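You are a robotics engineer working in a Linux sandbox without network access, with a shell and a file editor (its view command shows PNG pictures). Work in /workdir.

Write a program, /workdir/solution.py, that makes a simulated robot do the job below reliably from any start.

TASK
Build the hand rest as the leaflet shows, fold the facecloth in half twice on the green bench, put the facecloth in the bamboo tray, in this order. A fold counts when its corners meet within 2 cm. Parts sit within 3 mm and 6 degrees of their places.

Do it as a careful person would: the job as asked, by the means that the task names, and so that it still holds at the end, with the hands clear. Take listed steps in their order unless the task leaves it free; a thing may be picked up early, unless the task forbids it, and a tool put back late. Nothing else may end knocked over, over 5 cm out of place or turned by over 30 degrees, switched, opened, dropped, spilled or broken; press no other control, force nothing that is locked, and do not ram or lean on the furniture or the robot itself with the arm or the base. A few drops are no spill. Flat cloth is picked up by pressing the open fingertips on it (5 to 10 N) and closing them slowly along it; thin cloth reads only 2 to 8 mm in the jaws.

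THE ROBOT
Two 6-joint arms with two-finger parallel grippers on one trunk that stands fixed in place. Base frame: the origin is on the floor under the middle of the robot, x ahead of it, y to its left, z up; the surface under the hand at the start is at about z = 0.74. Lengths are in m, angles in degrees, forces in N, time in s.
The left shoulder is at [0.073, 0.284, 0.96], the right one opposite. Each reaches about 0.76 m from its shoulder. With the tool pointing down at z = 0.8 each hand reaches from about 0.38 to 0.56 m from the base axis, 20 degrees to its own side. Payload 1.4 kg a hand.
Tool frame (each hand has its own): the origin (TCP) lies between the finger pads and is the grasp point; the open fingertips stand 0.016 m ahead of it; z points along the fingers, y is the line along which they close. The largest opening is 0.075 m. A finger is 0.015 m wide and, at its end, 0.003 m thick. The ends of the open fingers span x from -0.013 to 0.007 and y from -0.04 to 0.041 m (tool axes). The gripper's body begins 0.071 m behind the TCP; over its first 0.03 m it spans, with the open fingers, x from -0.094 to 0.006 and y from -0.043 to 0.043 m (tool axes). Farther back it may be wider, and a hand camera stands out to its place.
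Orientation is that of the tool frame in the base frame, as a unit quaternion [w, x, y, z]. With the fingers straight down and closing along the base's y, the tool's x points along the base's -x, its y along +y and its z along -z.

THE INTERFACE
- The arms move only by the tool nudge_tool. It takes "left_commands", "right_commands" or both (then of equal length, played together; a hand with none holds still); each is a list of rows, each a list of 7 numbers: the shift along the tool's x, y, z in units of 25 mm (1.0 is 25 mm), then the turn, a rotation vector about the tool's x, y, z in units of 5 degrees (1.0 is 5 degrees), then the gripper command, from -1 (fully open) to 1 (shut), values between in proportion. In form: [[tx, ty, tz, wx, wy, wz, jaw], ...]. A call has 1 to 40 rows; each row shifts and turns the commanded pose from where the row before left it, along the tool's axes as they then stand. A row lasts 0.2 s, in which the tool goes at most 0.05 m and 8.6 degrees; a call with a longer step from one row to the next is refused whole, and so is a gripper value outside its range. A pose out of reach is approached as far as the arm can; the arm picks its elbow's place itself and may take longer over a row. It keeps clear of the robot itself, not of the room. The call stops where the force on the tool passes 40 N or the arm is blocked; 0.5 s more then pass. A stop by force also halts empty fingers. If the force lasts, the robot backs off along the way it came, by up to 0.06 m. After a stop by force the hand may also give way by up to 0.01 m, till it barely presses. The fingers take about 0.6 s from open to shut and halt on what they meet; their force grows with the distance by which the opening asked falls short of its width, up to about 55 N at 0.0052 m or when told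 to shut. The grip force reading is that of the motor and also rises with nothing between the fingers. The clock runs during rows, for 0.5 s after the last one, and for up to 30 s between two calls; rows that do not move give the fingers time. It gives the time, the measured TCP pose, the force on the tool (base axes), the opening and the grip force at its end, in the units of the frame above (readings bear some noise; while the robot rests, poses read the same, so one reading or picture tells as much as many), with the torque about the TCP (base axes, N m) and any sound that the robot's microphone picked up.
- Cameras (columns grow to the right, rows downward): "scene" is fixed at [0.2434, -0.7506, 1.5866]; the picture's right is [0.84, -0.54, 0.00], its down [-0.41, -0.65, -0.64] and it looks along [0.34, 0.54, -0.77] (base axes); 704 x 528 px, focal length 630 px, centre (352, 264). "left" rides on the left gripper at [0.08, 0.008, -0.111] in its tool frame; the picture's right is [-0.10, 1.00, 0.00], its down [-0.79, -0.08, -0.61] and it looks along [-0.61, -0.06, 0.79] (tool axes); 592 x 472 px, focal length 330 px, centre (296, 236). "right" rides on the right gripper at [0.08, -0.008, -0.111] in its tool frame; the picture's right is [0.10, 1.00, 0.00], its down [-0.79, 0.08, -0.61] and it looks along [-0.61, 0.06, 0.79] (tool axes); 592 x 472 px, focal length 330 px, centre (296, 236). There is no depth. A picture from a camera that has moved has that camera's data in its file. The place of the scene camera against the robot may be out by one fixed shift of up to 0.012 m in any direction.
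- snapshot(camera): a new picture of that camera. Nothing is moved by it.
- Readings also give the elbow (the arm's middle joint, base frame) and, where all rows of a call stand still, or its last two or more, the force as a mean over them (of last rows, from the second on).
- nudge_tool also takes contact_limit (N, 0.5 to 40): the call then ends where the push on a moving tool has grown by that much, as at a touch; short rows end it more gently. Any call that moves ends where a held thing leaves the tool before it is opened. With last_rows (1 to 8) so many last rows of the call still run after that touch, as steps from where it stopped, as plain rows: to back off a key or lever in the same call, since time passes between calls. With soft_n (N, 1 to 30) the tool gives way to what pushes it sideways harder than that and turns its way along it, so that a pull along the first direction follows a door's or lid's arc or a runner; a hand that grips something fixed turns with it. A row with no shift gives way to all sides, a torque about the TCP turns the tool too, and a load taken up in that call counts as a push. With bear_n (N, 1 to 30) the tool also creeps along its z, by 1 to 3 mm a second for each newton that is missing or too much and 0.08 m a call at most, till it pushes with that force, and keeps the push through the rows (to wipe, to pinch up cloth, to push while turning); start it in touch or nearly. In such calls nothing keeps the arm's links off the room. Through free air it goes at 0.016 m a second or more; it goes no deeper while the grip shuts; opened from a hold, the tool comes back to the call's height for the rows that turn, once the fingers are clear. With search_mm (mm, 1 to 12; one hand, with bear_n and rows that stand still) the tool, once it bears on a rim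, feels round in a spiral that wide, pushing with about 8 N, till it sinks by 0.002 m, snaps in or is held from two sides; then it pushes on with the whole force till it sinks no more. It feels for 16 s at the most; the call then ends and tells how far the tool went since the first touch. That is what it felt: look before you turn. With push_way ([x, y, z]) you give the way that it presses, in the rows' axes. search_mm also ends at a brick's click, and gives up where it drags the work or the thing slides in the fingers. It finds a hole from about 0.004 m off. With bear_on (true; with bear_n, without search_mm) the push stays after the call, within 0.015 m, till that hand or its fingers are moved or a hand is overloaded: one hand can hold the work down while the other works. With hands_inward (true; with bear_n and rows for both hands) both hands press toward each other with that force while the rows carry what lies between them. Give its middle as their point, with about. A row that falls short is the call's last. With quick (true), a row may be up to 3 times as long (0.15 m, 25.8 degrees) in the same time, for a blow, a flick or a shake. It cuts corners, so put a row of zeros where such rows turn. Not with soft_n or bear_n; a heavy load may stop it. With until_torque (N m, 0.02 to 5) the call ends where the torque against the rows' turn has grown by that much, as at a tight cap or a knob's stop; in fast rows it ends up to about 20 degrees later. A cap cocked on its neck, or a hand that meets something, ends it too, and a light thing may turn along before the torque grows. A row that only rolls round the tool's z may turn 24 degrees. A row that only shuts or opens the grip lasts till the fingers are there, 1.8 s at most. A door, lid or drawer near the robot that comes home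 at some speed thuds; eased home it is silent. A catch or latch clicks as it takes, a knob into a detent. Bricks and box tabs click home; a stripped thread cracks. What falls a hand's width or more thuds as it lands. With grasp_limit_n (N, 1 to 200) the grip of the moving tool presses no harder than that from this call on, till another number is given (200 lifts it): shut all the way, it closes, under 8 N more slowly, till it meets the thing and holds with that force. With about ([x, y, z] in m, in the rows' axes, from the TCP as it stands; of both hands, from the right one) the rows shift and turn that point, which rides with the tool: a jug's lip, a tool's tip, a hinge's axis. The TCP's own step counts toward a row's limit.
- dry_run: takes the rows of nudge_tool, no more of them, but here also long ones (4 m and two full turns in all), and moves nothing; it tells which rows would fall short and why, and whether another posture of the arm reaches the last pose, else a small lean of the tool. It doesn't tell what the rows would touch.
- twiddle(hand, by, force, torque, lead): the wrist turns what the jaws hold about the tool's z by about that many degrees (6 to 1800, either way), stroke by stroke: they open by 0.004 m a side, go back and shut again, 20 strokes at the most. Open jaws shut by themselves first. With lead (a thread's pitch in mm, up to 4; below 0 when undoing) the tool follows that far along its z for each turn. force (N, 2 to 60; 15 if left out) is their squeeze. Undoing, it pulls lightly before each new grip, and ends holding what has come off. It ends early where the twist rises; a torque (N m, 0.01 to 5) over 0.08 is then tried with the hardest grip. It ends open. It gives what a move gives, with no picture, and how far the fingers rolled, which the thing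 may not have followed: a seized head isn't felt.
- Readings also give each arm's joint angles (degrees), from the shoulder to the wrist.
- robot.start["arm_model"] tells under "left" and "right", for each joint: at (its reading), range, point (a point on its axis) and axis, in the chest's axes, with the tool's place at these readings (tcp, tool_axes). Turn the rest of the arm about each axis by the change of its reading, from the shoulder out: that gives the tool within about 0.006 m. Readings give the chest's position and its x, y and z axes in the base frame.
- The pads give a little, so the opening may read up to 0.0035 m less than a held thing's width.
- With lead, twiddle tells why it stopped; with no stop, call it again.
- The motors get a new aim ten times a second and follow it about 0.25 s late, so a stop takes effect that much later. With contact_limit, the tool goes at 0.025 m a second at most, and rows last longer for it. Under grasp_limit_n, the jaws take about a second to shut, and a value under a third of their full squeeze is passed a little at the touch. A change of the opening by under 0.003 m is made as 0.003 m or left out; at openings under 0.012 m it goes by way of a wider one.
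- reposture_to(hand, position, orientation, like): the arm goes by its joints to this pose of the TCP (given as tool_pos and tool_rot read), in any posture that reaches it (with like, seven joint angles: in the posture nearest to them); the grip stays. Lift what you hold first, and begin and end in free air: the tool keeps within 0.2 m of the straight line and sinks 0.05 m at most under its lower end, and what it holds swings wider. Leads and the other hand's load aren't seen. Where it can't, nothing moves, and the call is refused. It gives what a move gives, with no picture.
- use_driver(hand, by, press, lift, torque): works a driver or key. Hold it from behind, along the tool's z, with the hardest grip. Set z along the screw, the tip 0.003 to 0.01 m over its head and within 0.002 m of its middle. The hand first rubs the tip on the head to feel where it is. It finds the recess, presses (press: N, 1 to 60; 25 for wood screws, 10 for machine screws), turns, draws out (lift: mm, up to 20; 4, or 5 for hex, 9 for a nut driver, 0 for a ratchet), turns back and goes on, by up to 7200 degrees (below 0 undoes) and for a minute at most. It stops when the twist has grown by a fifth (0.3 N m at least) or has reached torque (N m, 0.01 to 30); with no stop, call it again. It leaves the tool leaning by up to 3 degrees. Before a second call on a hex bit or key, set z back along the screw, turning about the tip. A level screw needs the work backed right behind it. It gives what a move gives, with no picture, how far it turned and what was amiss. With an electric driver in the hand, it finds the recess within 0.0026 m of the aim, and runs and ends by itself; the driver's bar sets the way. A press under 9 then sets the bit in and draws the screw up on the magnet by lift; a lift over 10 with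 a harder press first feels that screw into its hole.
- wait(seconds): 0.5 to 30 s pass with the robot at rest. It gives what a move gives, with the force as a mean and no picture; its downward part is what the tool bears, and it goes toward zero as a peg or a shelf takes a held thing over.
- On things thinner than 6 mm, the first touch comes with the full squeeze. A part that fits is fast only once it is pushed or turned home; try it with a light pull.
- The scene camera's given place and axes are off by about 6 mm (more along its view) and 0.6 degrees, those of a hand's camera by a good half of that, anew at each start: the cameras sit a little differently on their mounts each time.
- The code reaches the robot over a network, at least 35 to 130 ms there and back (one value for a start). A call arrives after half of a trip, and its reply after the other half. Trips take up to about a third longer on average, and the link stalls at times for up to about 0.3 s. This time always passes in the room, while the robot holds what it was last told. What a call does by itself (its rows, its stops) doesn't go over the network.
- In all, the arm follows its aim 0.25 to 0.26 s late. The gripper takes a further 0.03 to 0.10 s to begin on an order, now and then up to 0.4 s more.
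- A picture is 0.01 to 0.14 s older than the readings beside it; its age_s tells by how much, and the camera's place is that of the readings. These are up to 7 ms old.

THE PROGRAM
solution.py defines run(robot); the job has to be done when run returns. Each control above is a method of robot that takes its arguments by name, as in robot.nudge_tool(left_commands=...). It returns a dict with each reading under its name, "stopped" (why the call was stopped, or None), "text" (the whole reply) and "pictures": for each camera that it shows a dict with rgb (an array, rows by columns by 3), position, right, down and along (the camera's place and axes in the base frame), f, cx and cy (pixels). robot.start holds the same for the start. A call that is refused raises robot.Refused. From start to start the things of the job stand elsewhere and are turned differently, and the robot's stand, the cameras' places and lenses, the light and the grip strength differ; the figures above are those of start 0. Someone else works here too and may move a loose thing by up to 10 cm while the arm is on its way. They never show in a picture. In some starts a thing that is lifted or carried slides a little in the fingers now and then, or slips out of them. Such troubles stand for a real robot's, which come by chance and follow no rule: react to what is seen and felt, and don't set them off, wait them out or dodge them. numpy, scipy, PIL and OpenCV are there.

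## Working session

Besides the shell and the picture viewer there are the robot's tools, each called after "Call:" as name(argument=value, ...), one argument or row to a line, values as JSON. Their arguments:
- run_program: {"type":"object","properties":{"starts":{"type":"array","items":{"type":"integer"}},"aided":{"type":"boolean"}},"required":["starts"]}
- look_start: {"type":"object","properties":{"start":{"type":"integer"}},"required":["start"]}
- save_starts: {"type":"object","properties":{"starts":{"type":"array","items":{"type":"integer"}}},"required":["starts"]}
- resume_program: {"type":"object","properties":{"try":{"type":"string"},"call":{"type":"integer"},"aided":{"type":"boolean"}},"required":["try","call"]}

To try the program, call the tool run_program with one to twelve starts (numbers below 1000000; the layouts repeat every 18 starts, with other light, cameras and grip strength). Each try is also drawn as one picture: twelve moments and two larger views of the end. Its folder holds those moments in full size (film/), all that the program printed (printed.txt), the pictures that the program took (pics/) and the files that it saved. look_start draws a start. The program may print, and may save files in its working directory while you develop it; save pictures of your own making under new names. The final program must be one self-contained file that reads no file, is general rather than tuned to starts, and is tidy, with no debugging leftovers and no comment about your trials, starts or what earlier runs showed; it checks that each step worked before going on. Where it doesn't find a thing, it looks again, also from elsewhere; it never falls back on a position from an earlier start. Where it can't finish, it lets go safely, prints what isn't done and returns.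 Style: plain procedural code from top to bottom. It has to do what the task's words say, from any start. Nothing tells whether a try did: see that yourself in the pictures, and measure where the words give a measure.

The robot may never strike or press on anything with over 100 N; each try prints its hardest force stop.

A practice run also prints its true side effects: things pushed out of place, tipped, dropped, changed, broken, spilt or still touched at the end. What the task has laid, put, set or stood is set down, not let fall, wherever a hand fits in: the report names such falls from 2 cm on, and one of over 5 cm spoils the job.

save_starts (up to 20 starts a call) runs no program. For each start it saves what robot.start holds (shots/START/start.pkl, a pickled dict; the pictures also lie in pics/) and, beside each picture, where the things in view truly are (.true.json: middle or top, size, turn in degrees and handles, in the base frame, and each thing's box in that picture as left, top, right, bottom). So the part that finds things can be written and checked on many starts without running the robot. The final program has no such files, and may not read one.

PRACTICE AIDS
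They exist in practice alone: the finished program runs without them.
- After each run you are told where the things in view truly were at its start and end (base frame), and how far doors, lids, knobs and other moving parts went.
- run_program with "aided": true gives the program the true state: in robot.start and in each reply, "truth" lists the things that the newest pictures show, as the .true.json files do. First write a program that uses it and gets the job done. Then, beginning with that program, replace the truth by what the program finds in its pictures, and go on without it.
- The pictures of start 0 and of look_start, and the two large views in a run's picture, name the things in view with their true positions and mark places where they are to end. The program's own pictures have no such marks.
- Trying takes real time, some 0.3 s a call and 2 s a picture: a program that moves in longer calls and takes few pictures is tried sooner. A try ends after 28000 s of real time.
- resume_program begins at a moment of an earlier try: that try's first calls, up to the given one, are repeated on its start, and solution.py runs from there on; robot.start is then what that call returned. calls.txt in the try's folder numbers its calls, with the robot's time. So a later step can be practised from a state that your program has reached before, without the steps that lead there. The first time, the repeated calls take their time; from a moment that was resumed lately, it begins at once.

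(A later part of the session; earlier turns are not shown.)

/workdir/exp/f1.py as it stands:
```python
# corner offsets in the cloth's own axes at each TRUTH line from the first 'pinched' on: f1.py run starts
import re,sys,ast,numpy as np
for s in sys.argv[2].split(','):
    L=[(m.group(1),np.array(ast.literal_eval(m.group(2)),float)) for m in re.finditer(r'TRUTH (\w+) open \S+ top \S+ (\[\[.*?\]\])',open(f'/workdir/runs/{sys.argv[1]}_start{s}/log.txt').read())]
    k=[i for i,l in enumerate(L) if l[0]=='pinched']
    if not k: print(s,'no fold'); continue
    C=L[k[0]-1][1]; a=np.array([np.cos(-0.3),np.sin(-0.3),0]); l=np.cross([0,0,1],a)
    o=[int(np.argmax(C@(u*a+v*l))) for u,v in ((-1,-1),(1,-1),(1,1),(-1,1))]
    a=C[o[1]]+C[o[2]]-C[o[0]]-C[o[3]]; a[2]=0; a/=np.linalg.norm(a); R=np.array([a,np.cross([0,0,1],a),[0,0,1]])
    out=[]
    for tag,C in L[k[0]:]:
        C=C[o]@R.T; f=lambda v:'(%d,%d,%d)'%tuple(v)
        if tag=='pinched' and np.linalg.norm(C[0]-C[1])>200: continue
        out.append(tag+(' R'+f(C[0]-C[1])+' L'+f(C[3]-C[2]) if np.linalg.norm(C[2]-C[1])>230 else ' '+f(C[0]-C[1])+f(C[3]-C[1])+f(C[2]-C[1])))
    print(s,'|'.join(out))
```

Call:
run_program(
  starts=[3,4,6,11,13],
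  aided=true,
)

```text
start 3: the program ran to its end; ended at 479 s after 238 calls; force stops 0; side effects: none; picture: runs/019_start3/film.png
truly, at the start (base frame, m): walnut bridge middle [0.46, -0.278, 0.756], turned 173.0 degrees; brass leg middle [0.528, -0.144, 0.782], turned -8.0 degrees; brass leg middle [0.439, -0.132, 0.782], turned -8.0 degrees; wrist cushion middle [0.526, -0.209, 0.759], turned 170.0 degrees; wrist cushion middle [0.413, -0.194, 0.759], turned 174.0 degrees; facecloth middle [0.455, 0.152, 0.756], its own corners [[0.399, 0.205, 0.743], [0.347, 0.086, 0.753], [0.584, 0.103, 0.743], [0.496, 0.302, 0.746]], 45% lying open; green bench top [0.527, -0.003, 0.74], turned -90.0 degrees; bamboo tray top [0.467, -0.222, 0.747], turned 172.0 degrees; bamboo tray middle [0.463, -0.252, 0.751], turned 172.0 degrees
truly, at the end (base frame, m): walnut bridge middle [0.46, -0.278, 0.756], turned 173.0 degrees; brass leg middle [0.528, -0.144, 0.782], turned -8.0 degrees; brass leg middle [0.439, -0.132, 0.782], turned -8.0 degrees; wrist cushion middle [0.526, -0.209, 0.759], turned 170.0 degrees; wrist cushion middle [0.413, -0.194, 0.759], turned 174.0 degrees; facecloth middle [0.511, 0.048, 0.755], its own corners [[0.533, -0.045, 0.752], [0.552, -0.007, 0.743], [0.534, 0.009, 0.742], [0.61, 0.028, 0.744]], 29% lying open; green bench top [0.527, -0.003, 0.74], turned -90.0 degrees; bamboo tray top [0.467, -0.222, 0.747], turned 172.0 degrees; bamboo tray middle [0.463, -0.252, 0.751], turned 172.0 degrees

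start 4: the program ran to its end; ended at 446 s after 212 calls; force stops 0; side effects: none; picture: runs/019_start4/film.png
truly, at the start (base frame, m): walnut bridge middle [0.353, -0.201, 0.756], turned 8.0 degrees; brass leg middle [0.321, -0.347, 0.782], turned -173.0 degrees; brass leg middle [0.41, -0.336, 0.782], turned -173.0 degrees; wrist cushion middle [0.306, -0.285, 0.759], turned 5.0 degrees; wrist cushion middle [0.419, -0.271, 0.759], turned 9.0 degrees; facecloth middle [0.444, 0.223, 0.755], its own corners [[0.404, 0.282, 0.743], [0.324, 0.183, 0.752], [0.549, 0.159, 0.743], [0.55, 0.353, 0.746]], 48% lying open; green bench top [0.527, 0.047, 0.74], turned -90.0 degrees; bamboo tray top [0.36, -0.257, 0.747], turned 7.0 degrees; bamboo tray middle [0.356, -0.226, 0.751], turned 7.0 degrees
truly, at the end (base frame, m): walnut bridge middle [0.353, -0.201, 0.756], turned 8.0 degrees; brass leg middle [0.321, -0.347, 0.782], turned -173.0 degrees; brass leg middle [0.41, -0.336, 0.782], turned -173.0 degrees; wrist cushion middle [0.306, -0.285, 0.759], turned 5.0 degrees; wrist cushion middle [0.419, -0.271, 0.759], turned 9.0 degrees; facecloth middle [0.471, 0.078, 0.752], its own corners [[0.5, -0.016, 0.753], [0.496, -0.019, 0.747], [0.49, -0.009, 0.743], [0.511, -0.008, 0.758]], 28% lying open; green bench top [0.527, 0.047, 0.74], turned -90.0 degrees; bamboo tray top [0.36, -0.257, 0.747], turned 7.0 degrees; bamboo tray middle [0.356, -0.226, 0.751], turned 7.0 degrees

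start 6: the program ran to its end; ended at 329 s after 168 calls; force stops 0; side effects: none; picture: runs/019_start6/film.png
truly, at the start (base frame, m): walnut bridge middle [0.391, -0.43, 0.756], turned 73.0 degrees; brass leg middle [0.51, -0.521, 0.782], turned -108.0 degrees; brass leg middle [0.537, -0.435, 0.782], turned -108.0 degrees; wrist cushion middle [0.447, -0.508, 0.759], turned 70.0 degrees; wrist cushion middle [0.481, -0.399, 0.759], turned 74.0 degrees; facecloth middle [0.457, 0.2, 0.755], its own corners [[0.395, 0.234, 0.743], [0.362, 0.113, 0.755], [0.58, 0.188, 0.743], [0.479, 0.362, 0.746]], 48% lying open; green bench top [0.527, -0.053, 0.74], turned -90.0 degrees; bamboo tray top [0.444, -0.447, 0.747], turned 72.0 degrees; bamboo tray middle [0.415, -0.438, 0.751], turned 72.0 degrees
truly, at the end (base frame, m): walnut bridge middle [0.391, -0.43, 0.756], turned 73.0 degrees; brass leg middle [0.51, -0.521, 0.782], turned -108.0 degrees; brass leg middle [0.537, -0.435, 0.782], turned -108.0 degrees; wrist cushion middle [0.447, -0.508, 0.759], turned 70.0 degrees; wrist cushion middle [0.481, -0.399, 0.759], turned 74.0 degrees; facecloth middle [0.486, 0.04, 0.753], its own corners [[0.531, -0.048, 0.745], [0.519, -0.052, 0.749], [0.532, -0.048, 0.753], [0.542, -0.032, 0.761]], 28% lying open; green bench top [0.527, -0.053, 0.74], turned -90.0 degrees; bamboo tray top [0.444, -0.447, 0.747], turned 72.0 degrees; bamboo tray middle [0.415, -0.438, 0.751], turned 72.0 degrees

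start 11: the program ran to its end; ended at 383 s after 193 calls; force stops 0; side effects: none; picture: runs/019_start11/film.png
truly, at the start (base frame, m): walnut bridge middle [0.304, -0.243, 0.756], turned 69.0 degrees; brass leg middle [0.417, -0.342, 0.782], turned -112.0 degrees; brass leg middle [0.45, -0.258, 0.782], turned -112.0 degrees; wrist cushion middle [0.355, -0.325, 0.759], turned 66.0 degrees; wrist cushion middle [0.397, -0.219, 0.759], turned 70.0 degrees; facecloth middle [0.372, 0.307, 0.755], its own corners [[0.302, 0.332, 0.743], [0.298, 0.205, 0.752], [0.494, 0.32, 0.743], [0.371, 0.47, 0.746]], 48% lying open; green bench top [0.477, 0.147, 0.74], turned -90.0 degrees; bamboo tray top [0.356, -0.264, 0.747], turned 68.0 degrees; bamboo tray middle [0.327, -0.253, 0.751], turned 68.0 degrees; hand rest leaflet middle [0.689, 0.003, 0.873], turned -95.0 degrees
truly, at the end (base frame, m): walnut bridge middle [0.304, -0.243, 0.756], turned 69.0 degrees; brass leg middle [0.417, -0.342, 0.782], turned -112.0 degrees; brass leg middle [0.45, -0.258, 0.782], turned -112.0 degrees; wrist cushion middle [0.355, -0.325, 0.759], turned 66.0 degrees; wrist cushion middle [0.397, -0.219, 0.759], turned 70.0 degrees; facecloth middle [0.455, 0.146, 0.754], its own corners [[0.508, 0.075, 0.743], [0.515, 0.07, 0.749], [0.515, 0.069, 0.754], [0.518, 0.072, 0.762]], 25% lying open; green bench top [0.477, 0.147, 0.74], turned -90.0 degrees; bamboo tray top [0.356, -0.264, 0.747], turned 68.0 degrees; bamboo tray middle [0.327, -0.253, 0.751], turned 68.0 degrees
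truly, parts that move: light switch rocker turns from -7 (shut) to 7 (open) degrees: 7 at the start, 7 to 7 on the way, 7 at the end

start 13: the program ran to its end; ended at 436 s after 224 calls; force stops 0; side effects: none; picture: runs/019_start13/film.png
truly, at the start (base frame, m): walnut bridge middle [0.37, -0.413, 0.756], turned -75.0 degrees; brass leg middle [0.221, -0.399, 0.782], turned 104.0 degrees; brass leg middle [0.242, -0.486, 0.782], turned 104.0 degrees; wrist cushion middle [0.281, -0.377, 0.759], turned -78.0 degrees; wrist cushion middle [0.308, -0.487, 0.759], turned -74.0 degrees; facecloth middle [0.428, 0.211, 0.756], its own corners [[0.361, 0.252, 0.743], [0.33, 0.128, 0.755], [0.55, 0.196, 0.743], [0.456, 0.372, 0.746]], 48% lying open; green bench top [0.528, -0.003, 0.74], turned -90.0 degrees; bamboo tray top [0.315, -0.427, 0.747], turned -76.0 degrees; bamboo tray middle [0.345, -0.42, 0.751], turned -76.0 degrees; hand rest leaflet middle [0.699, -0.156, 0.873], turned -106.0 degrees
truly, at the end (base frame, m): walnut bridge middle [0.37, -0.413, 0.756], turned -75.0 degrees; brass leg middle [0.221, -0.399, 0.782], turned 104.0 degrees; brass leg middle [0.242, -0.486, 0.782], turned 104.0 degrees; wrist cushion middle [0.281, -0.377, 0.759], turned -78.0 degrees; wrist cushion middle [0.308, -0.487, 0.759], turned -74.0 degrees; facecloth middle [0.517, -0.01, 0.759], its own corners [[0.553, -0.007, 0.743], [0.548, -0.002, 0.75], [0.543, -0.146, 0.743], [0.597, -0.074, 0.75]], 31% lying open; green bench top [0.528, -0.003, 0.74], turned -90.0 degrees; bamboo tray top [0.315, -0.427, 0.747], turned -76.0 degrees
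truly, parts that move: light switch rocker turns from -7 (shut) to 7 (open) degrees: 7 at the start, 7 to 7 on the way, 7 at the end
```

```bash
cd /workdir; python3 exp/f1.py 019 3,4,6,11,13 | sed 's/|hang[^|]*//g'; for s in 3 4 6 11 13; do echo -n "$s: "; sed -n '/TRUTH folded/,$p' runs/019_start$s/log.txt | grep -E 'BOX|shut|packet|lifted|laid|cut|miss' | sed -E 's/^\[[ 0-9.]*\]//; s/shut [a-z]* \[[^]]*\] \[[^]]*\]/shut/; s/miss \[\(\[[^]]*\],/at end/' | tr -s ' \n' ' ' | cut -c1-420; echo; grep -c 'cut short' runs/019_start$s/log.txt; done; rm -f pics/a.png; N=170 python3 exp/v9.py 019 3,4,6,11,13 survey 11
```

```text
3 over R(-20,4,19) L(-20,-9,15)|folded R(-1,7,7) L(-3,-3,9)|pinched R(-4,8,7) L(0,2,16)|over (-3,8,6)(-2,7,31)(0,27,17)|folded (-4,8,5)(-2,-7,9)(0,18,20)|pinched (-4,8,5)(0,-9,10)(3,17,20)|side1 (-3,7,6)(-59,7,12)(11,73,5)|pinched (-3,7,6)(-47,5,8)(17,77,5)|side0 (21,-11,1)(12,-52,10)(68,37,2)
4 over R(-23,0,19) L(-22,-7,14)|folded R(-6,-7,5) L(0,-9,5)|pinched R(-7,-6,5) L(6,-8,13)|over (-7,-6,5)(1,4,35)(-1,12,31)|folded (-7,-6,4)(1,-9,9)(5,6,19)|pinched (-6,-6,4)(2,-9,8)(6,7,18)|side0 (11,-3,4)(14,0,11)(21,20,15)|pinched (11,0,11)(17,0,19)(24,8,19)|side1 (8,-7,4)(11,-3,10)(19,6,15)
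6 over R(-18,2,17) L(-22,-4,14)|folded R(-2,5,10) L(-7,-5,12)|pinched R(-5,5,9) L(10,-10,22)|over (-3,4,7)(2,13,31)(-35,47,42)|folded (-3,4,6)(1,-3,11)(-7,20,36)|pinched (-4,4,6)(4,-3,10)(0,18,28)|side0 (-8,-10,4)(6,-18,3)(3,6,21)|pinched (-9,-9,6)(4,-12,22)(5,7,21)|side1 (-8,-9,4)(0,0,8)(2,19,16)
11 over R(-23,1,15) L(-23,-4,18)|folded R(-6,-6,2) L(-6,-8,10)|pinched R(-7,-3,2) L(2,-5,12)|over (-7,-3,5)(0,39,40)(-21,62,22)|folded (-7,-3,3)(-9,-30,-1)(-3,-16,19)|pinched (-7,-4,-3)(-14,-31,-6)(0,-22,10)|side1 (-5,-8,3)(-9,-5,8)(0,-8,17)|pinched (-6,-8,3)(-9,-5,9)(-2,-8,17)|side0 (8,-3,6)(8,-4,11)(10,0,19)
13 over R(-19,-1,13) L(-24,-1,16)|folded R(-8,0,10) L(-5,-5,8)|pinched R(-9,3,10) L(-2,-9,29)|over (-8,3,7)(-7,32,49)(2,29,34)|folded (-8,3,5)(0,-14,3)(7,11,19)|pinched (-8,3,5)(0,-16,5)(6,7,17)|side1 (-9,3,5)(-1,28,5)(-3,189,-1)|pinched (-9,3,7)(-3,26,7)(3,189,-4)|side0 (-5,3,7)(15,-138,0)(55,-57,7)
3:  BOX [305. 154.8] 0.0443 shut 0.006 at end 0.0041)] BOX [175.2 165.9] 0.0249 packet right 27 [ 8.7 -101.3 44.1] shut 0.0024 lifted 0.0024 laid 0.0024 BOX [184.3 163.7] 0.0266 packet right 6 [ 7.9 -64.9 103.1] shut 0.0084 lifted 0.0079 laid 0.0077 BOX [184.2 173.6] 0.0259 

0
4:  BOX [306.8 152.6] 0.0452 shut 0.0076 at end 0.0056)] BOX [160.9 165.2] 0.0252 packet right 11 [ -6.6 -60.2 99. ] shut 0.0062 lifted 0.0062 laid 0.0039 BOX [158.2 167.3] 0.0251 packet right 1 [ 8.5 -81.7 87.1] shut 0.0081 lifted 0.0076 laid 0.007 BOX [155.8 167. ] 0.0248 

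0
6:  BOX [304.1 152.5] 0.0444 shut 0.0058 at end 0.0058)] BOX [162.3 165.5] 0.025 packet right 5 [ -2.4 -67.1 99. ] shut 0.0083 lifted 0.0083 laid 0.0083 BOX [166.7 167.3] 0.0248 packet right 1 [ 7.1 -87.4 81.4] shut 0.0076 lifted 0.0058 laid 0.0061 BOX [161.5 174.5] 0.0254 

1
11:  BOX [308.1 149.1] 0.0447 shut 0.007 at end 0.005)] BOX [165.2 160.6] 0.0246 packet right 2 [ 6.8 -85.1 81.8] shut 0.0042 lifted 0.0042 laid 0.004 BOX [154.2 156.9] 0.0231 packet right 21 [ -3.5 -57.9 113.3] shut 0.007 lifted 0.0068 laid 0.0064 BOX [147.1 163.6] 0.022 

2
13:  BOX [306.7 151. ] 0.0443 shut 0.0078 at end 0.0041)] BOX [169.6 163.1] 0.0254 packet right 1 [ -1.2 -87.7 79.9] shut 0.0052 lifted 0.0029 laid 0.0026 BOX [190.7 156.3] 0.0235 packet right 1 [ -2.8 -73.6 85.1] shut 0.0072 lifted 0.0061 laid 0.0052 BOX [226.9 170.2] 0.028 

0
```

View /workdir/pics/a.png

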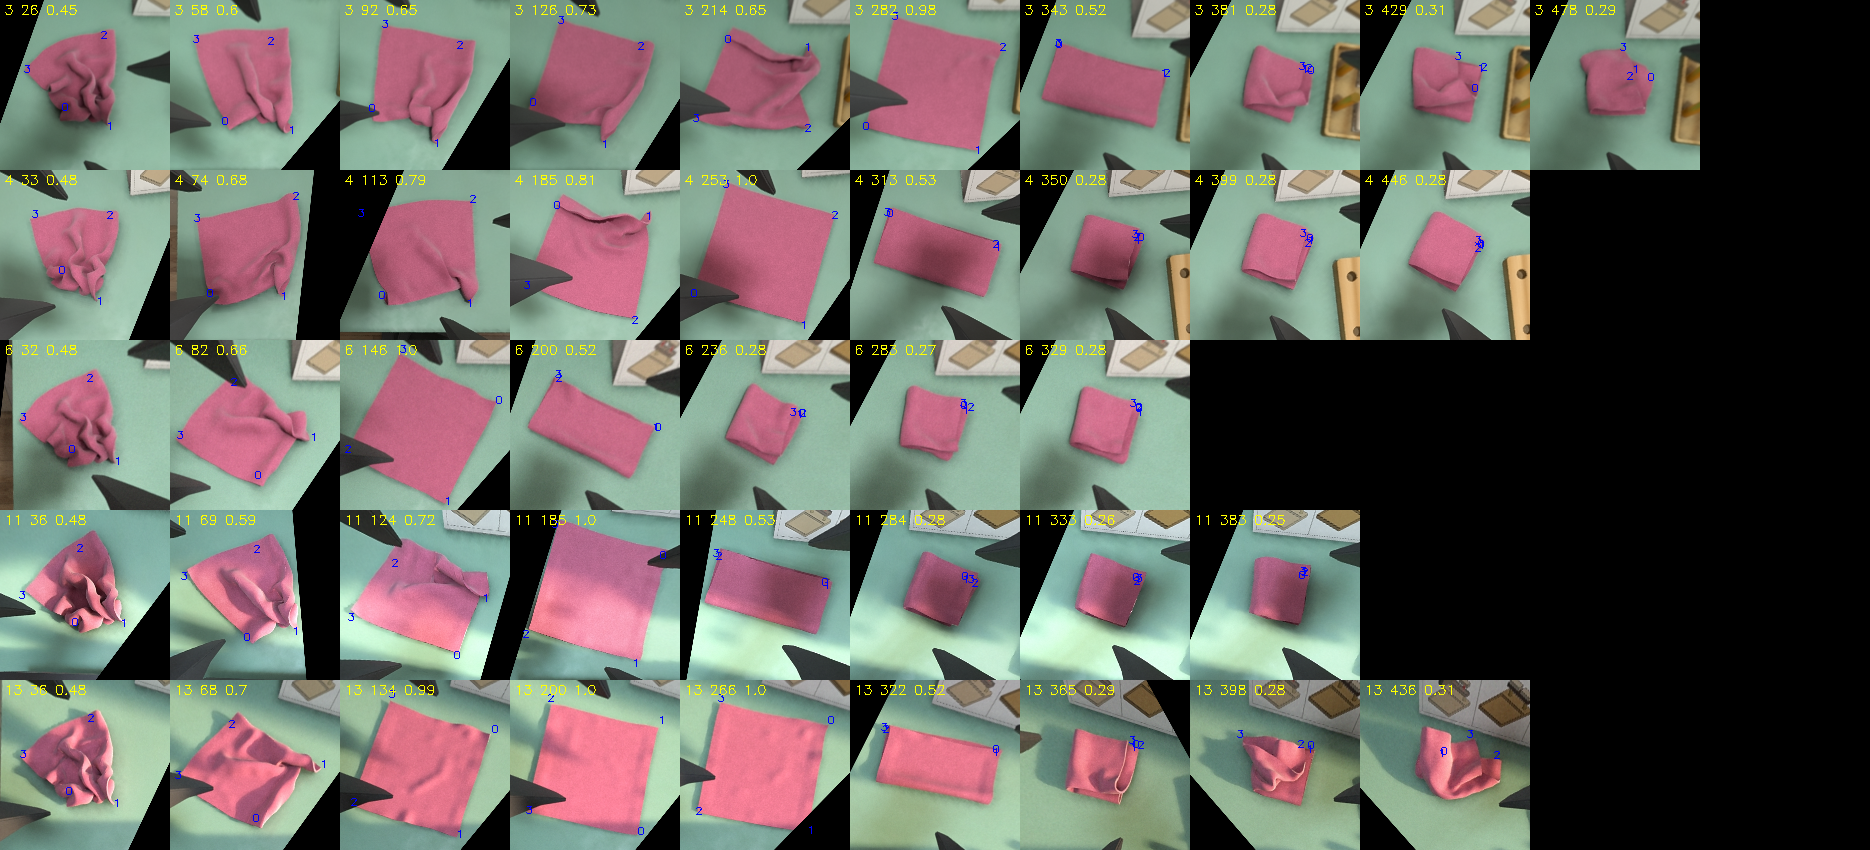

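```bash
cd /workdir; ls; wc -l src/*; cat build.sh; cat src/i_handle.py
```

```text
build.sh
dev.py
exp
pics
runs
shots
snaps.py
solution.py
src
src_v15
start0
  246 src/a_base.py
  217 src/b_edges.py
   50 src/c_things.py
  124 src/d_calib.py
  167 src/e_find.py
  137 src/f_reach.py
  317 src/g_build.py
  166 src/h_cloth.py
  415 src/i_handle.py
  100 src/z_dev.py
 1939 total
#!/bin/bash
# usage: build.sh exp/file.py  -> solution.py = library + dev helpers + experiment
cd /workdir
cat src/[a-y]_*.py src/z_dev.py "$1" > solution.py && python3 -c "import ast;ast.parse(open('solution.py').read())"


# ---------------------------------------------------------------- handling the cloth

SIDE = 0.298
STIFFNESS = np.array([80.0, 80.0, 80.0, 10.0, 10.0, 10.0])
QUARTERS = np.array([[-1, -1, 0], [1, -1, 0], [1, 1, 0], [-1, 1, 0]]) / 2
PINCH_WIDTH, PINCH_DEPTH, INSET = 0.04, 0.026, 0.022
SIDES = dict(left=(1, 3, 2), right=(-1, 0, 1))


def tips(T):
    return apply(T, [0, 0, TIP])


def leaning(hand, p, heading, pitch=0.0):
    """The fingertips at p, the tool leaning outward as little as the arm needs."""
    outward = heading_of(p - S["arm"][hand]["base"])
    upright = down_pose(p, outward + np.clip(wrap(heading - outward), -105, 105), pitch)[:3, :3]
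    options = [turn(way(outward - 90), lean) @ upright for lean in [*range(0, 61, 2), *range(-2, -21, -2)]]
    return max((frame(R, p - TIP * R[:, 2]) for R in options), key=lambda T: min(slack(hand, T), 6.0))


def strain(hand, points):
    """How awkward it is for a hand to have its fingertips on the bench at these places."""
    r = np.linalg.norm((np.asarray(points) - S["arm"][hand]["base"])[..., :2], axis=-1)
    lean = np.maximum(r - 0.47, 0) * 215
    return lean ** 2 / 30 + 3000 * np.maximum(0.26 - r, 0) + 3000 * np.maximum(0.23 - np.asarray(points)[..., 0], 0)


def crowding(points):
    """Cost of cloth at these places (the last but one axis) for lying off the free bench or near other things."""
    at = cells(points)
    local = np.abs(apply(inverse(tray()), points)[..., :2]) - np.array(TRAY_SIZE[:2]) / 2
    rest = np.abs(apply(inverse(seat_pose(BRIDGE)), points)[..., :2]) - np.array(SIZE["bridge"][:2]) / 2
    inside = sample(cv2.distanceTransform(S["free"], cv2.DIST_L2, 3) * MAP_STEP, at, nearest=True)
    lacks = [0.025 - inside, 0.05 - sample(S["distance"], at), 0.035 - local.max(-1), 0.08 - rest.max(-1)]
    return 5000 * np.maximum(lacks, 0).max(-1).sum(0) + 60 * (inside == 0).sum(-1)


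def squares():
    """Corners of many places for the spread cloth (near right, far right, far left, near left) and the cost of each."""
    xs, ys, yaws = (a.ravel() for a in np.meshgrid(np.arange(0.3, 0.56, 0.01), np.arange(-0.2, 0.5, 0.01), np.arange(-45, 11, 5)))
    turns = Rotation.from_rotvec(np.outer(np.radians(yaws), UP)).as_matrix()
    corners = np.einsum("nij,kj->nki", turns, SIDE * QUARTERS) + np.column_stack([xs, ys, 0 * xs + CLOTH_Z])[:, None]
    cost = crowding(np.concatenate([corners + s * (np.roll(corners, 1, 1) - corners) for s in (0, 0.25, 0.5, 0.75)], 1))
    return corners, cost + strain("right", corners[:, :2]).sum(1) + strain("left", corners[:, 2:]).sum(1)


def four_corners(cloth):
    """The outline's outermost points along the two crossed lines on which it is longest, counterclockwise."""
    reach = cloth["outline"] @ np.array([way(heading) for heading in range(0, 360, 2)]).T
    first = reach.max(0).reshape(4, -1).sum(0).argmax()
    return cloth["outline"][reach.argmax(0)[first::45]]


def room_for(T, width):
    """How far the gripper at T keeps from the bench and all that stands on it."""
    at = apply(T, gripper_points(width))
    return min(clearance(at, obstacles()), (sample(S["distance"], cells(at)) + 0.2 * (at[:, 2] - BENCH_Z)).min() - 0.025)


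def plan_pinch(hand, spot, closings, beside=None, width=PINCH_WIDTH, tilt=3.0):
    """Cost and pose of the best way to set one fingertip over spot and the other, lower one outside it on the bench.
    closings: headings from the outer finger to the inner one, each with its cost; beside: the other hand's pose."""
    plans = []
    for closing, extra in closings:
        p = np.array([*spot[:2], BENCH_Z]) + width / 2 * (np.sin(np.radians(tilt)) * UP - np.cos(np.radians(tilt)) * way(closing))
        for heading in (closing + 90, closing - 90):
            for pitch in range(-25, 41, 5):
                R = turn(way(closing - 90), tilt) @ down_pose(p, heading, pitch)[:3, :3]
                T = frame(R, p - TIP * R[:, 2])
                reach = min(slack(hand, T), slack(hand, shifted(T, 0.06 * UP)) + 3)
                plans.append((extra + abs(pitch) + 15 * max(0, 8 - reach) + 0.03 * abs(joints(hand, T)[0][5]), T))
    best = (np.inf, None)
    for cost, T in sorted(plans, key=lambda plan: plan[0]):
        if cost < best[0]:
            room = room_for(shifted(T, 0.017 * UP), width + 0.01)
            if beside is not None:
                room = min(room, *[apart({hand: shifted(T, lift * UP), other(hand): beside}) - 0.008 for lift in (0, 0.07)])
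            best = min(best, (cost + 1e4 * max(0, 0.012 - room), T), key=lambda plan: plan[0])
    return best


def plan_corner(hand, corner, inward, swing, leeway=10, beside=None, tilt=3.0):
    """A pinch at a corner that closes about this many degrees off the way inward."""
    spot = corner + (PINCH_DEPTH + 0.005 * abs(swing) / 45) * inward
    closings = [(heading_of(inward) + swing + d, d * d / 60) for d in range(-leeway, leeway + 1, 10) if abs(swing + d) < 56]
    return plan_pinch(hand, spot, closings, beside, tilt=tilt)


def apart(poses):
    """The gap between the two arms."""
    clouds = []
    for hand, T in poses.items():
        links = joint_axes(hand, T)[0]
        parts = (apply(T, OPEN_GRIPPER), 0.012), (walk(links[2:5], 0.03)[0], 0.05), (walk(links[1:3], 0.03)[0], 0.08)
        clouds.append(np.vstack([np.column_stack([points, np.full(len(points), radius)]) for points, radius in parts]))
    a, b = clouds
    return (np.linalg.norm(a[:, None, :3] - b[:, :3], axis=2) - a[:, None, 3] - b[:, 3]).min()


def hover(hand, T):
    """Go above a pinch and look."""
    above = leaning(hand, tips(T) + 0.07 * UP, heading_of(-T[:3, 0]))
    travel(hand, shifted(T, 0.07 * UP) if slack(hand, shifted(T, 0.07 * UP)) > 0 else above, width=MAX_OPENING, speed=0.25)
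    return look(hand)


def outermost(view, p, inward, reach=0.05):
    """The cloth's outermost point near p in this picture; None if the cloth does not end there."""
    cloth = cloth_in(chart(view))
    if not cloth:
        return None
    off = cloth["outline"] - p
    best = cloth["outline"][(off @ inward + 0.25 * np.linalg.norm(off, axis=1) + 9 * (np.linalg.norm(off, axis=1) > reach)).argmin()]
    return best if np.linalg.norm(best - p) < reach - 0.005 else None


def pressing(hand, force):
    """The command under which the soft arm presses this much harder with its fingertips, without sliding."""
    points, axes = joint_axes(hand, pose(hand))
    torques = (np.cross(tips(pose(hand)) - points, -force * UP) * axes).sum(1)
    return bent(hand, S["aim"][hand], torques / STIFFNESS)


def push(hand):
    return S["now"][hand + "_contact_force"][2]


def pinch(hand, T, inward, width=PINCH_WIDTH, force=7.0, draw=0.3):
    """Press the open fingertips on the cloth, close them slowly and lift a little; True if cloth is held.
    The hand goes inward by draw times the width meanwhile, and sinks so that the outer finger stays on the bench."""
    closing = T[:3, 1] * np.sign(T[:3, 1] @ inward)
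    slide = width * (draw * closing * [1, 1, 0] - closing[2] / 2 * UP)
    S["jaw"][hand] = width
    for height in (0.025, 0.012, 0.010):
        if height > 0.01 or np.linalg.norm((tips(here(hand)) - tips(T))[:2]) > 0.002:
            correct(hand, shifted(T, height * UP))
    if np.linalg.norm(tips(here(hand)) - tips(T)) > 0.03:
        return False
    free = push(hand)
    for step in ((tips(here(hand)) - tips(T))[2] + 0.002, 0.006, 0.006, 0.006, 0.006):
        before = pose(hand)[2, 3]
        move(hand, shifted(S["aim"][hand], -step * UP), speed=0.04)
        vlog('  touch', mm(tips(here(hand)) - tips(T)), S['now'][hand + '_contact_force'])  #dev
        if push(hand) > max(free, 0) + 1.5 and before - pose(hand)[2, 3] < step - 0.003:
            break
    light, touched = S["aim"][hand], pose(hand)
    move(hand, pressing(hand, max(force - push(hand), 2.0)), speed=0.04)
    vlog('  press', mm(tips(here(hand)) - tips(T)), S['now'][hand + '_contact_force'])  #dev
    stages = np.linspace(0, 1, 8)[1:]
    play({hand: [shifted(S["aim"][hand], s * slide) for s in stages]}, {hand: width * (1 - stages)})
    set_jaws(hand, 0.0)
    log('  shut', hand, mm(tips(here(hand)) - tips(T)), S['now'][hand + '_contact_force'], opening(hand))  #dev
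    if opening(hand) < 0.003 and closing[2] < 0.12:
        feel_bench(hand, BENCH_Z + 0.001)
    eased = shifted(light, pose(hand)[:3, 3] - touched[:3, 3])
    move(hand, eased, shifted(eased, 0.01 * UP), speed=0.05)
    return holds_cloth(hand)


def holds_cloth(hand):
    return opening(hand) > 0.001


def let_go(hands, onward=(0, 0, 0), sweep_by=0.015):
    """Open the fingers and lift them off the cloth; onward: the way in which the held edge is to fall."""
    aims = {hand: true_pose(hand, S["aim"][hand]) for hand in hands}
    aside = {hand: T[:3, 1] * np.sign(T[:3, 1] @ onward) for hand, T in aims.items()}

    def moved(hand, more=0.0):
        shift = 0.02 * aside[hand] * [1, 1, aside[hand][2] > 0] + more
        return reading_for(hand, within_reach(hand, shifted(aims[hand], shift)))
    paths = route({hand: [moved(hand)] for hand in hands}, 0.04)
    play(paths, {hand: np.maximum(np.linspace(0.012, 0.04, len(path)), S["jaw"][hand]) for hand, path in paths.items()})
    play(route({hand: [moved(hand, sweep_by * np.array(onward) + z * UP) for z in (0.02, 0.065)] for hand in hands}, 0.07))
    for hand in hands:
        rise(hand, aims[hand][2, 3] + 0.04 - here(hand)[2, 3])


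def carry(paths, speed=0.1):
    """Take the fingertips of each hand through its places, each with the tool's heading and pitch; True if all went well."""
    reply = play(route({hand: [reading_for(hand, leaning(hand, *stop)) for stop in path] for hand, path in paths.items()}, speed))
    arrived = all(np.linalg.norm(tips(here(hand)) - path[-1][0]) < 0.035 for hand, path in paths.items())
    return arrived and not reply["stopped"] and all(map(holds_cloth, paths))


def set_down(hands):
    """Lower what is held to the bench where the hands are, and let it go."""
    for _ in range(2):
        places = {hand: tips(here(hand)) for hand in hands}
        if any(holds_cloth(hand) and p[2] > CLOTH_Z + 0.03 for hand, p in places.items()):
            carry({hand: [([max(p[0], 0.26), p[1], CLOTH_Z + 0.02], facing(hand))] for hand, p in places.items()})
    let_go(hands)


def facing(hand):
    """The heading of a hand's tool, were it stood upright."""
    R = here(hand)[:3, :3]
    return heading_of(-Rotation.align_vectors([-UP], [R[:, 2]])[0].as_matrix() @ R[:, 0])


def target_for(corners):
    """The square to spread the cloth on, as a place for each of its corners."""
    places, cost = S["squares"]
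    options = [(cost + 1500 * ((places - np.roll(corners, -k, 0)) ** 2).sum((1, 2)), k) for k in range(4)]
    total, k = min(options, key=lambda option: option[0].min())
    log('target', places[total.argmin()].mean(0)[:2], 'cost', round(cost[total.argmin()]), 'of', round(cost.min()))  #dev
    return np.roll(places[total.argmin()], k, 0)


def seize(hand, corner, inward, swings, leeway=10, beside=None):
    """Find a corner of the cloth from above and pinch it, trying each swing in turn.
    Gives where this hand saw the corner, or None if it holds nothing."""
    for swing, (force, tilt) in zip(swings, ((7, 3), (9, 6), (9, 1))):
        cost, T = plan_corner(hand, corner, inward, swing, leeway, beside, tilt)
        if cost < 90:
            seen = outermost(hover(hand, T), corner, inward)
            log('  seize', hand, corner[:2], None if seen is None else mm(seen - corner)[:2])  #dev
            if seen is None:
                break
            if pinch(hand, shifted(T, seen - corner), inward, force=force):
                return seen
            corner = seen
            let_go([hand])
    return None


def pull(hand, corner, inward, goal):
    """Pinch the cloth at a corner and draw that along the bench to goal."""
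    park(other(hand))
    log('pull', hand, corner[:2], '->', goal[:2])  #dev
    seen = seize(hand, corner, inward, (0, 30, -30), 40)
    if seen is not None:
        start, end = tips(here(hand)), goal + seen - corner + 0.016 * inward + 0.012 * UP
        carry({hand: [(start + (end - start) * [s, s, 1], facing(hand)) for s in (0.1, 0.4, 0.7, 1.0)]})
        let_go([hand])


def axes_of(corners):
    """The directions ahead and to the left along the sides of a four-cornered piece."""
    ahead, left = corners[1] + corners[2] - corners[0] - corners[3], corners[2] + corners[3] - corners[0] - corners[1]
    ahead = unit(unit(ahead) + np.cross(unit(left), UP))
    return ahead, np.cross(UP, ahead)


def in_order(corners):
    """The corners as near right, far right, far left and near left."""
    return max((np.roll(corners, k, 0) for k in range(4)), key=lambda c: axes_of(c)[0] @ way(-20))


def plan_pair(corners):
    """Cost of pinching the two near corners from the front, and the right hand's pose for it."""
    ahead, left = axes_of(corners)
    guess = leaning("right", corners[0] + INSET * left, heading_of(left), 20)
    first, T = plan_corner("left", corners[3], unit(ahead - left), 45, 10, guess)
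    second, T = plan_corner("right", corners[0], unit(ahead + left), -45, 10, T)
    log('pair', round(first), round(second), 'yaw', round(heading_of(ahead)))  #dev
    return first + second, T


def seize_pair(corners, swings):
    """Pinch both near corners; gives where each hand saw its own, or None with both hands empty."""
    ahead, left = axes_of(corners)
    seen, beside = {}, plan_pair(corners)[1]
    park("right")
    for hand, (side, near, _) in SIDES.items():
        seen[hand] = seize(hand, corners[near], unit(ahead - side * left), side * np.array(swings), 10, beside)
        beside = here(hand)
        if seen[hand] is None:
            let_go(list(seen))
            return None
    return seen


def hang_and_lay(corners, square):
    """Lift the cloth by its near corners till it hangs free, and lay it out on the square."""
    seen = seize_pair(corners, (45, 0, -45))
    if not seen:
        return
    ahead, left = axes_of(square)
    width = min(np.linalg.norm(corners[0] - corners[3]) + 0.01, SIDE) - 2 * INSET - 0.004
    rise, lay = {}, {}
    for hand, (side, near, _) in SIDES.items():
        start, heading = tips(here(hand)), facing(hand)
        middle = square.mean(0) + side * width / 2 * left + (seen[hand] - corners[near]) * [0.5, 0.5, 0]
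        turned = wrap(heading_of(left * np.sign(here(hand)[:3, 1] @ (ahead - side * left))) + 180 - heading)
        pitch = -10 * side * np.sign(way(heading + turned) @ left)
        top = middle - 0.185 * ahead + 0.305 * UP
        rise[hand] = [(start + (top - start) * [s ** 2, s ** 2, s], heading + s * turned, pitch) for s in np.linspace(0, 1, 7)[1:]]
        lay[hand] = [(middle + s * ahead + z * UP, heading + turned, pitch)
                     for s, z in ((-0.165, 0.265), (-0.11, 0.225), (-0.04, 0.165), (0.03, 0.105), (0.09, 0.045), (0.135, 0.008))]
        log('  turn', hand, round(heading), round(turned))  #dev
    if carry(rise, 0.12) or any(map(holds_cloth, HANDS)) and tips(here("left"))[2] > CLOTH_Z + 0.15:
        if carry(lay, 0.1):
            return let_go(HANDS, ahead)
    set_down(HANDS)


def is_flat(cloth, corners):
    sides = np.linalg.norm(corners - np.roll(corners, 1, 0), axis=1)
    diagonals = np.linalg.norm(corners[:2] - corners[2:], axis=1) / np.sqrt(2)
    size = np.sqrt(cloth["area"])
    log('shape', (sides * 1000).round(), (diagonals * 1000).round(), 'area', round(size * 1000))  #dev
    return size > SIDE - 0.014 and sides.min() > size - 0.018 and diagonals.min() > size - 0.014


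def spread_out(cloth):
    """One step toward a flat cloth; gives the place where it then lies, or None if it is ready to be folded."""
    corners = in_order(four_corners(cloth))
    flat, handy = is_flat(cloth, corners), plan_pair(corners)[0] < 80
    if handy and flat and strain("right", corners[1]) + strain("left", corners[2]) < 50:
        return None
    if handy and np.linalg.norm(corners[0] - corners[3]) > 0.21:
        square = S["squares"][0][S["squares"][1].argmin()]
        hang_and_lay(corners, square)
        return square.mean(0)
    goals = target_for(corners)
    outward = np.array([unit(p - corners.mean(0)) for p in corners])
    need = (((goals - corners) * outward).sum(1) + 0.5 * np.linalg.norm(goals - corners, axis=1)) * [1, 0.3, 0.3, 1]
    k = need.argmax()
    pull(min(HANDS, key=lambda hand: strain(hand, [corners[k], goals[k]]).sum() + 100 * (hand != nearest_hand(cloth["middle"]))),
         corners[k], -outward[k], goals[k])
    return (cloth["middle"] + goals.mean(0)) / 2


def fold_over(onward, marks, pitches):
    """Take the held edge over in an arc and set it on the opposite one.
    marks: for each hand the corner to meet, the way inward there, and the fingertips' place from that corner."""
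    starts, headings = {hand: tips(here(hand)) for hand in marks}, {hand: facing(hand) for hand in marks}
    ends = {hand: corner + grip for hand, (corner, _, grip) in marks.items()}

    def arc(degrees):
        return {hand: [(starts[hand] + (ends[hand] - starts[hand]) * (1 - np.cos(a)) / 2 + 0.075 * np.sin(a) * UP, headings[hand], pitches[hand])
                       for a in np.radians(degrees)] for hand in marks}
    if not carry(arc([15, 35, 60, 85, 110]), 0.08):
        return set_down(list(marks))
    for hand, (corner, inward, grip) in marks.items():
        seen = outermost(look(hand), corner, inward, 0.06)
        log('  mark', hand, None if seen is None else mm(seen - corner)[:2], opening(hand))  #dev
        ends[hand] = ends[hand] if seen is None else seen + grip
    if not carry(arc([130, 150, 170]), 0.07):
        return set_down(list(marks))
    for _ in range(2):
        play(route({hand: [shifted(S["aim"][hand], ends[hand] - tips(here(hand)))] for hand in marks}, 0.04))
    log('  miss', [(mm(ends[hand] - tips(here(hand))).tolist(), opening(hand)) for hand in marks])  #dev
    cshow('over')  #dev
    let_go(list(marks), onward)


def first_fold(cloth):
    """Take the near corners over onto the far ones."""
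    corners = in_order(four_corners(cloth))
    ahead, left = axes_of(corners)
    seen = seize_pair(corners, (45, 45, 35))
    if seen:
        cshow('pinched')  #dev
        marks = {hand: (corners[far], -unit(ahead + side * left), 0.009 * UP - INSET * (ahead + side * left) + 0.004 * ahead - 0.004 * left) for hand, (side, _, far) in SIDES.items()}
        fold_over(ahead, marks, {hand: -10 * side * np.sign(way(facing(hand)) @ left) for hand, (side, _, _) in SIDES.items()})


def box_of(cloth):
    """The corners of the least rectangle round the cloth, in order."""
    box = cv2.boxPoints(cv2.minAreaRect(cloth["outline"][:, :2].astype(np.float32))).astype(float)
    box = np.column_stack([box, np.full(4, CLOTH_Z)])
    return in_order(box if np.cross(box[1] - box[0], box[2] - box[1])[2] > 0 else box[::-1])


def second_fold(cloth):
    """Take the left end of the folded strip over onto its right end."""
    corners, hand = box_of(cloth), "left"
    ahead, left = axes_of(corners)
    park(other(hand))
    T = plan_pinch(hand, corners[2] - 0.055 * ahead - 0.03 * left, [(heading_of(-left), 0)], width=0.046, tilt=12)[1]
    seen = outermost(hover(hand, T), corners[2], -unit(ahead + left))
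    log('  end', None if seen is None else mm(seen - corners[2]))  #dev
    if seen is None:
        return
    if not pinch(hand, shifted(T, seen - corners[2]), -left, 0.046, 8, 0.45):
        return let_go([hand])
    cshow('pinched')  #dev
    fold_over(-left, {hand: (corners[1], unit(left - ahead), 0.016 * UP - 0.049 * ahead + 0.026 * left)}, {hand: 0})


def seize_packet(hand, cloth, sides):
    """Pinch the folded cloth in the middle of the handiest of these sides; gives the way inward from it, or None."""
    corners, plans = box_of(cloth), []
    for k in sides:
        edge_middle, inward = (corners[k] + corners[k - 1]) / 2, np.cross(UP, unit(corners[k] - corners[k - 1]))
        plans.append((*plan_pinch(hand, edge_middle + 0.034 * inward, [(heading_of(inward), 0)], width=0.052, tilt=S.get('tilt', 20)), edge_middle, inward))
    cost, T, edge_middle, inward = min(plans, key=lambda plan: plan[0])
    near = cloth_in(chart(hover(hand, T), BENCH_Z + 0.008))
    if not near:
        return None
    off = near["outline"] - edge_middle
    aside, depth = off @ np.cross(UP, inward), off @ inward
    front = depth[(np.abs(aside) < 0.02) & (np.abs(depth) < 0.05)]
    log('  packet', hand, round(cost), len(front) and mm([front.min(), aside.min(), aside.max()]))  #dev
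    if len(front) and pinch(hand, shifted(T, front.min() * inward), inward, 0.052, 8, 0.45):
        return inward
    return let_go([hand])


def lay_packet(hand, inward, middle, onward, heading):
    """Lift the held packet till it hangs, take it over and lay it out round middle, drawing it the way onward."""
    start, base = tips(here(hand)), S["arm"][hand]["base"]
    top = start + 0.03 * inward
    top = top - max(0, np.linalg.norm((top - base)[:2]) - 0.5) * unit((top - base) * [1, 1, 0]) + 0.165 * UP
    path = [(start + (top - start) * [s, s, s], facing(hand)) for s in (0.25, 0.5, 0.75, 1.0)]
    ok = carry({hand: path}, 0.08)
    log('  lifted', opening(hand)); cshow('hang')  #dev
    ok = carry({hand: [(middle + s * onward + z * UP, heading) for s, z in ((-0.088, 0.16), (-0.082, 0.125), (-0.05, 0.095), (-0.01, 0.06), (0.025, 0.03), (0.047, 0.012))]}, 0.07)
    log('  laid', opening(hand))  #dev
    let_go([hand], onward, 0.005)
```

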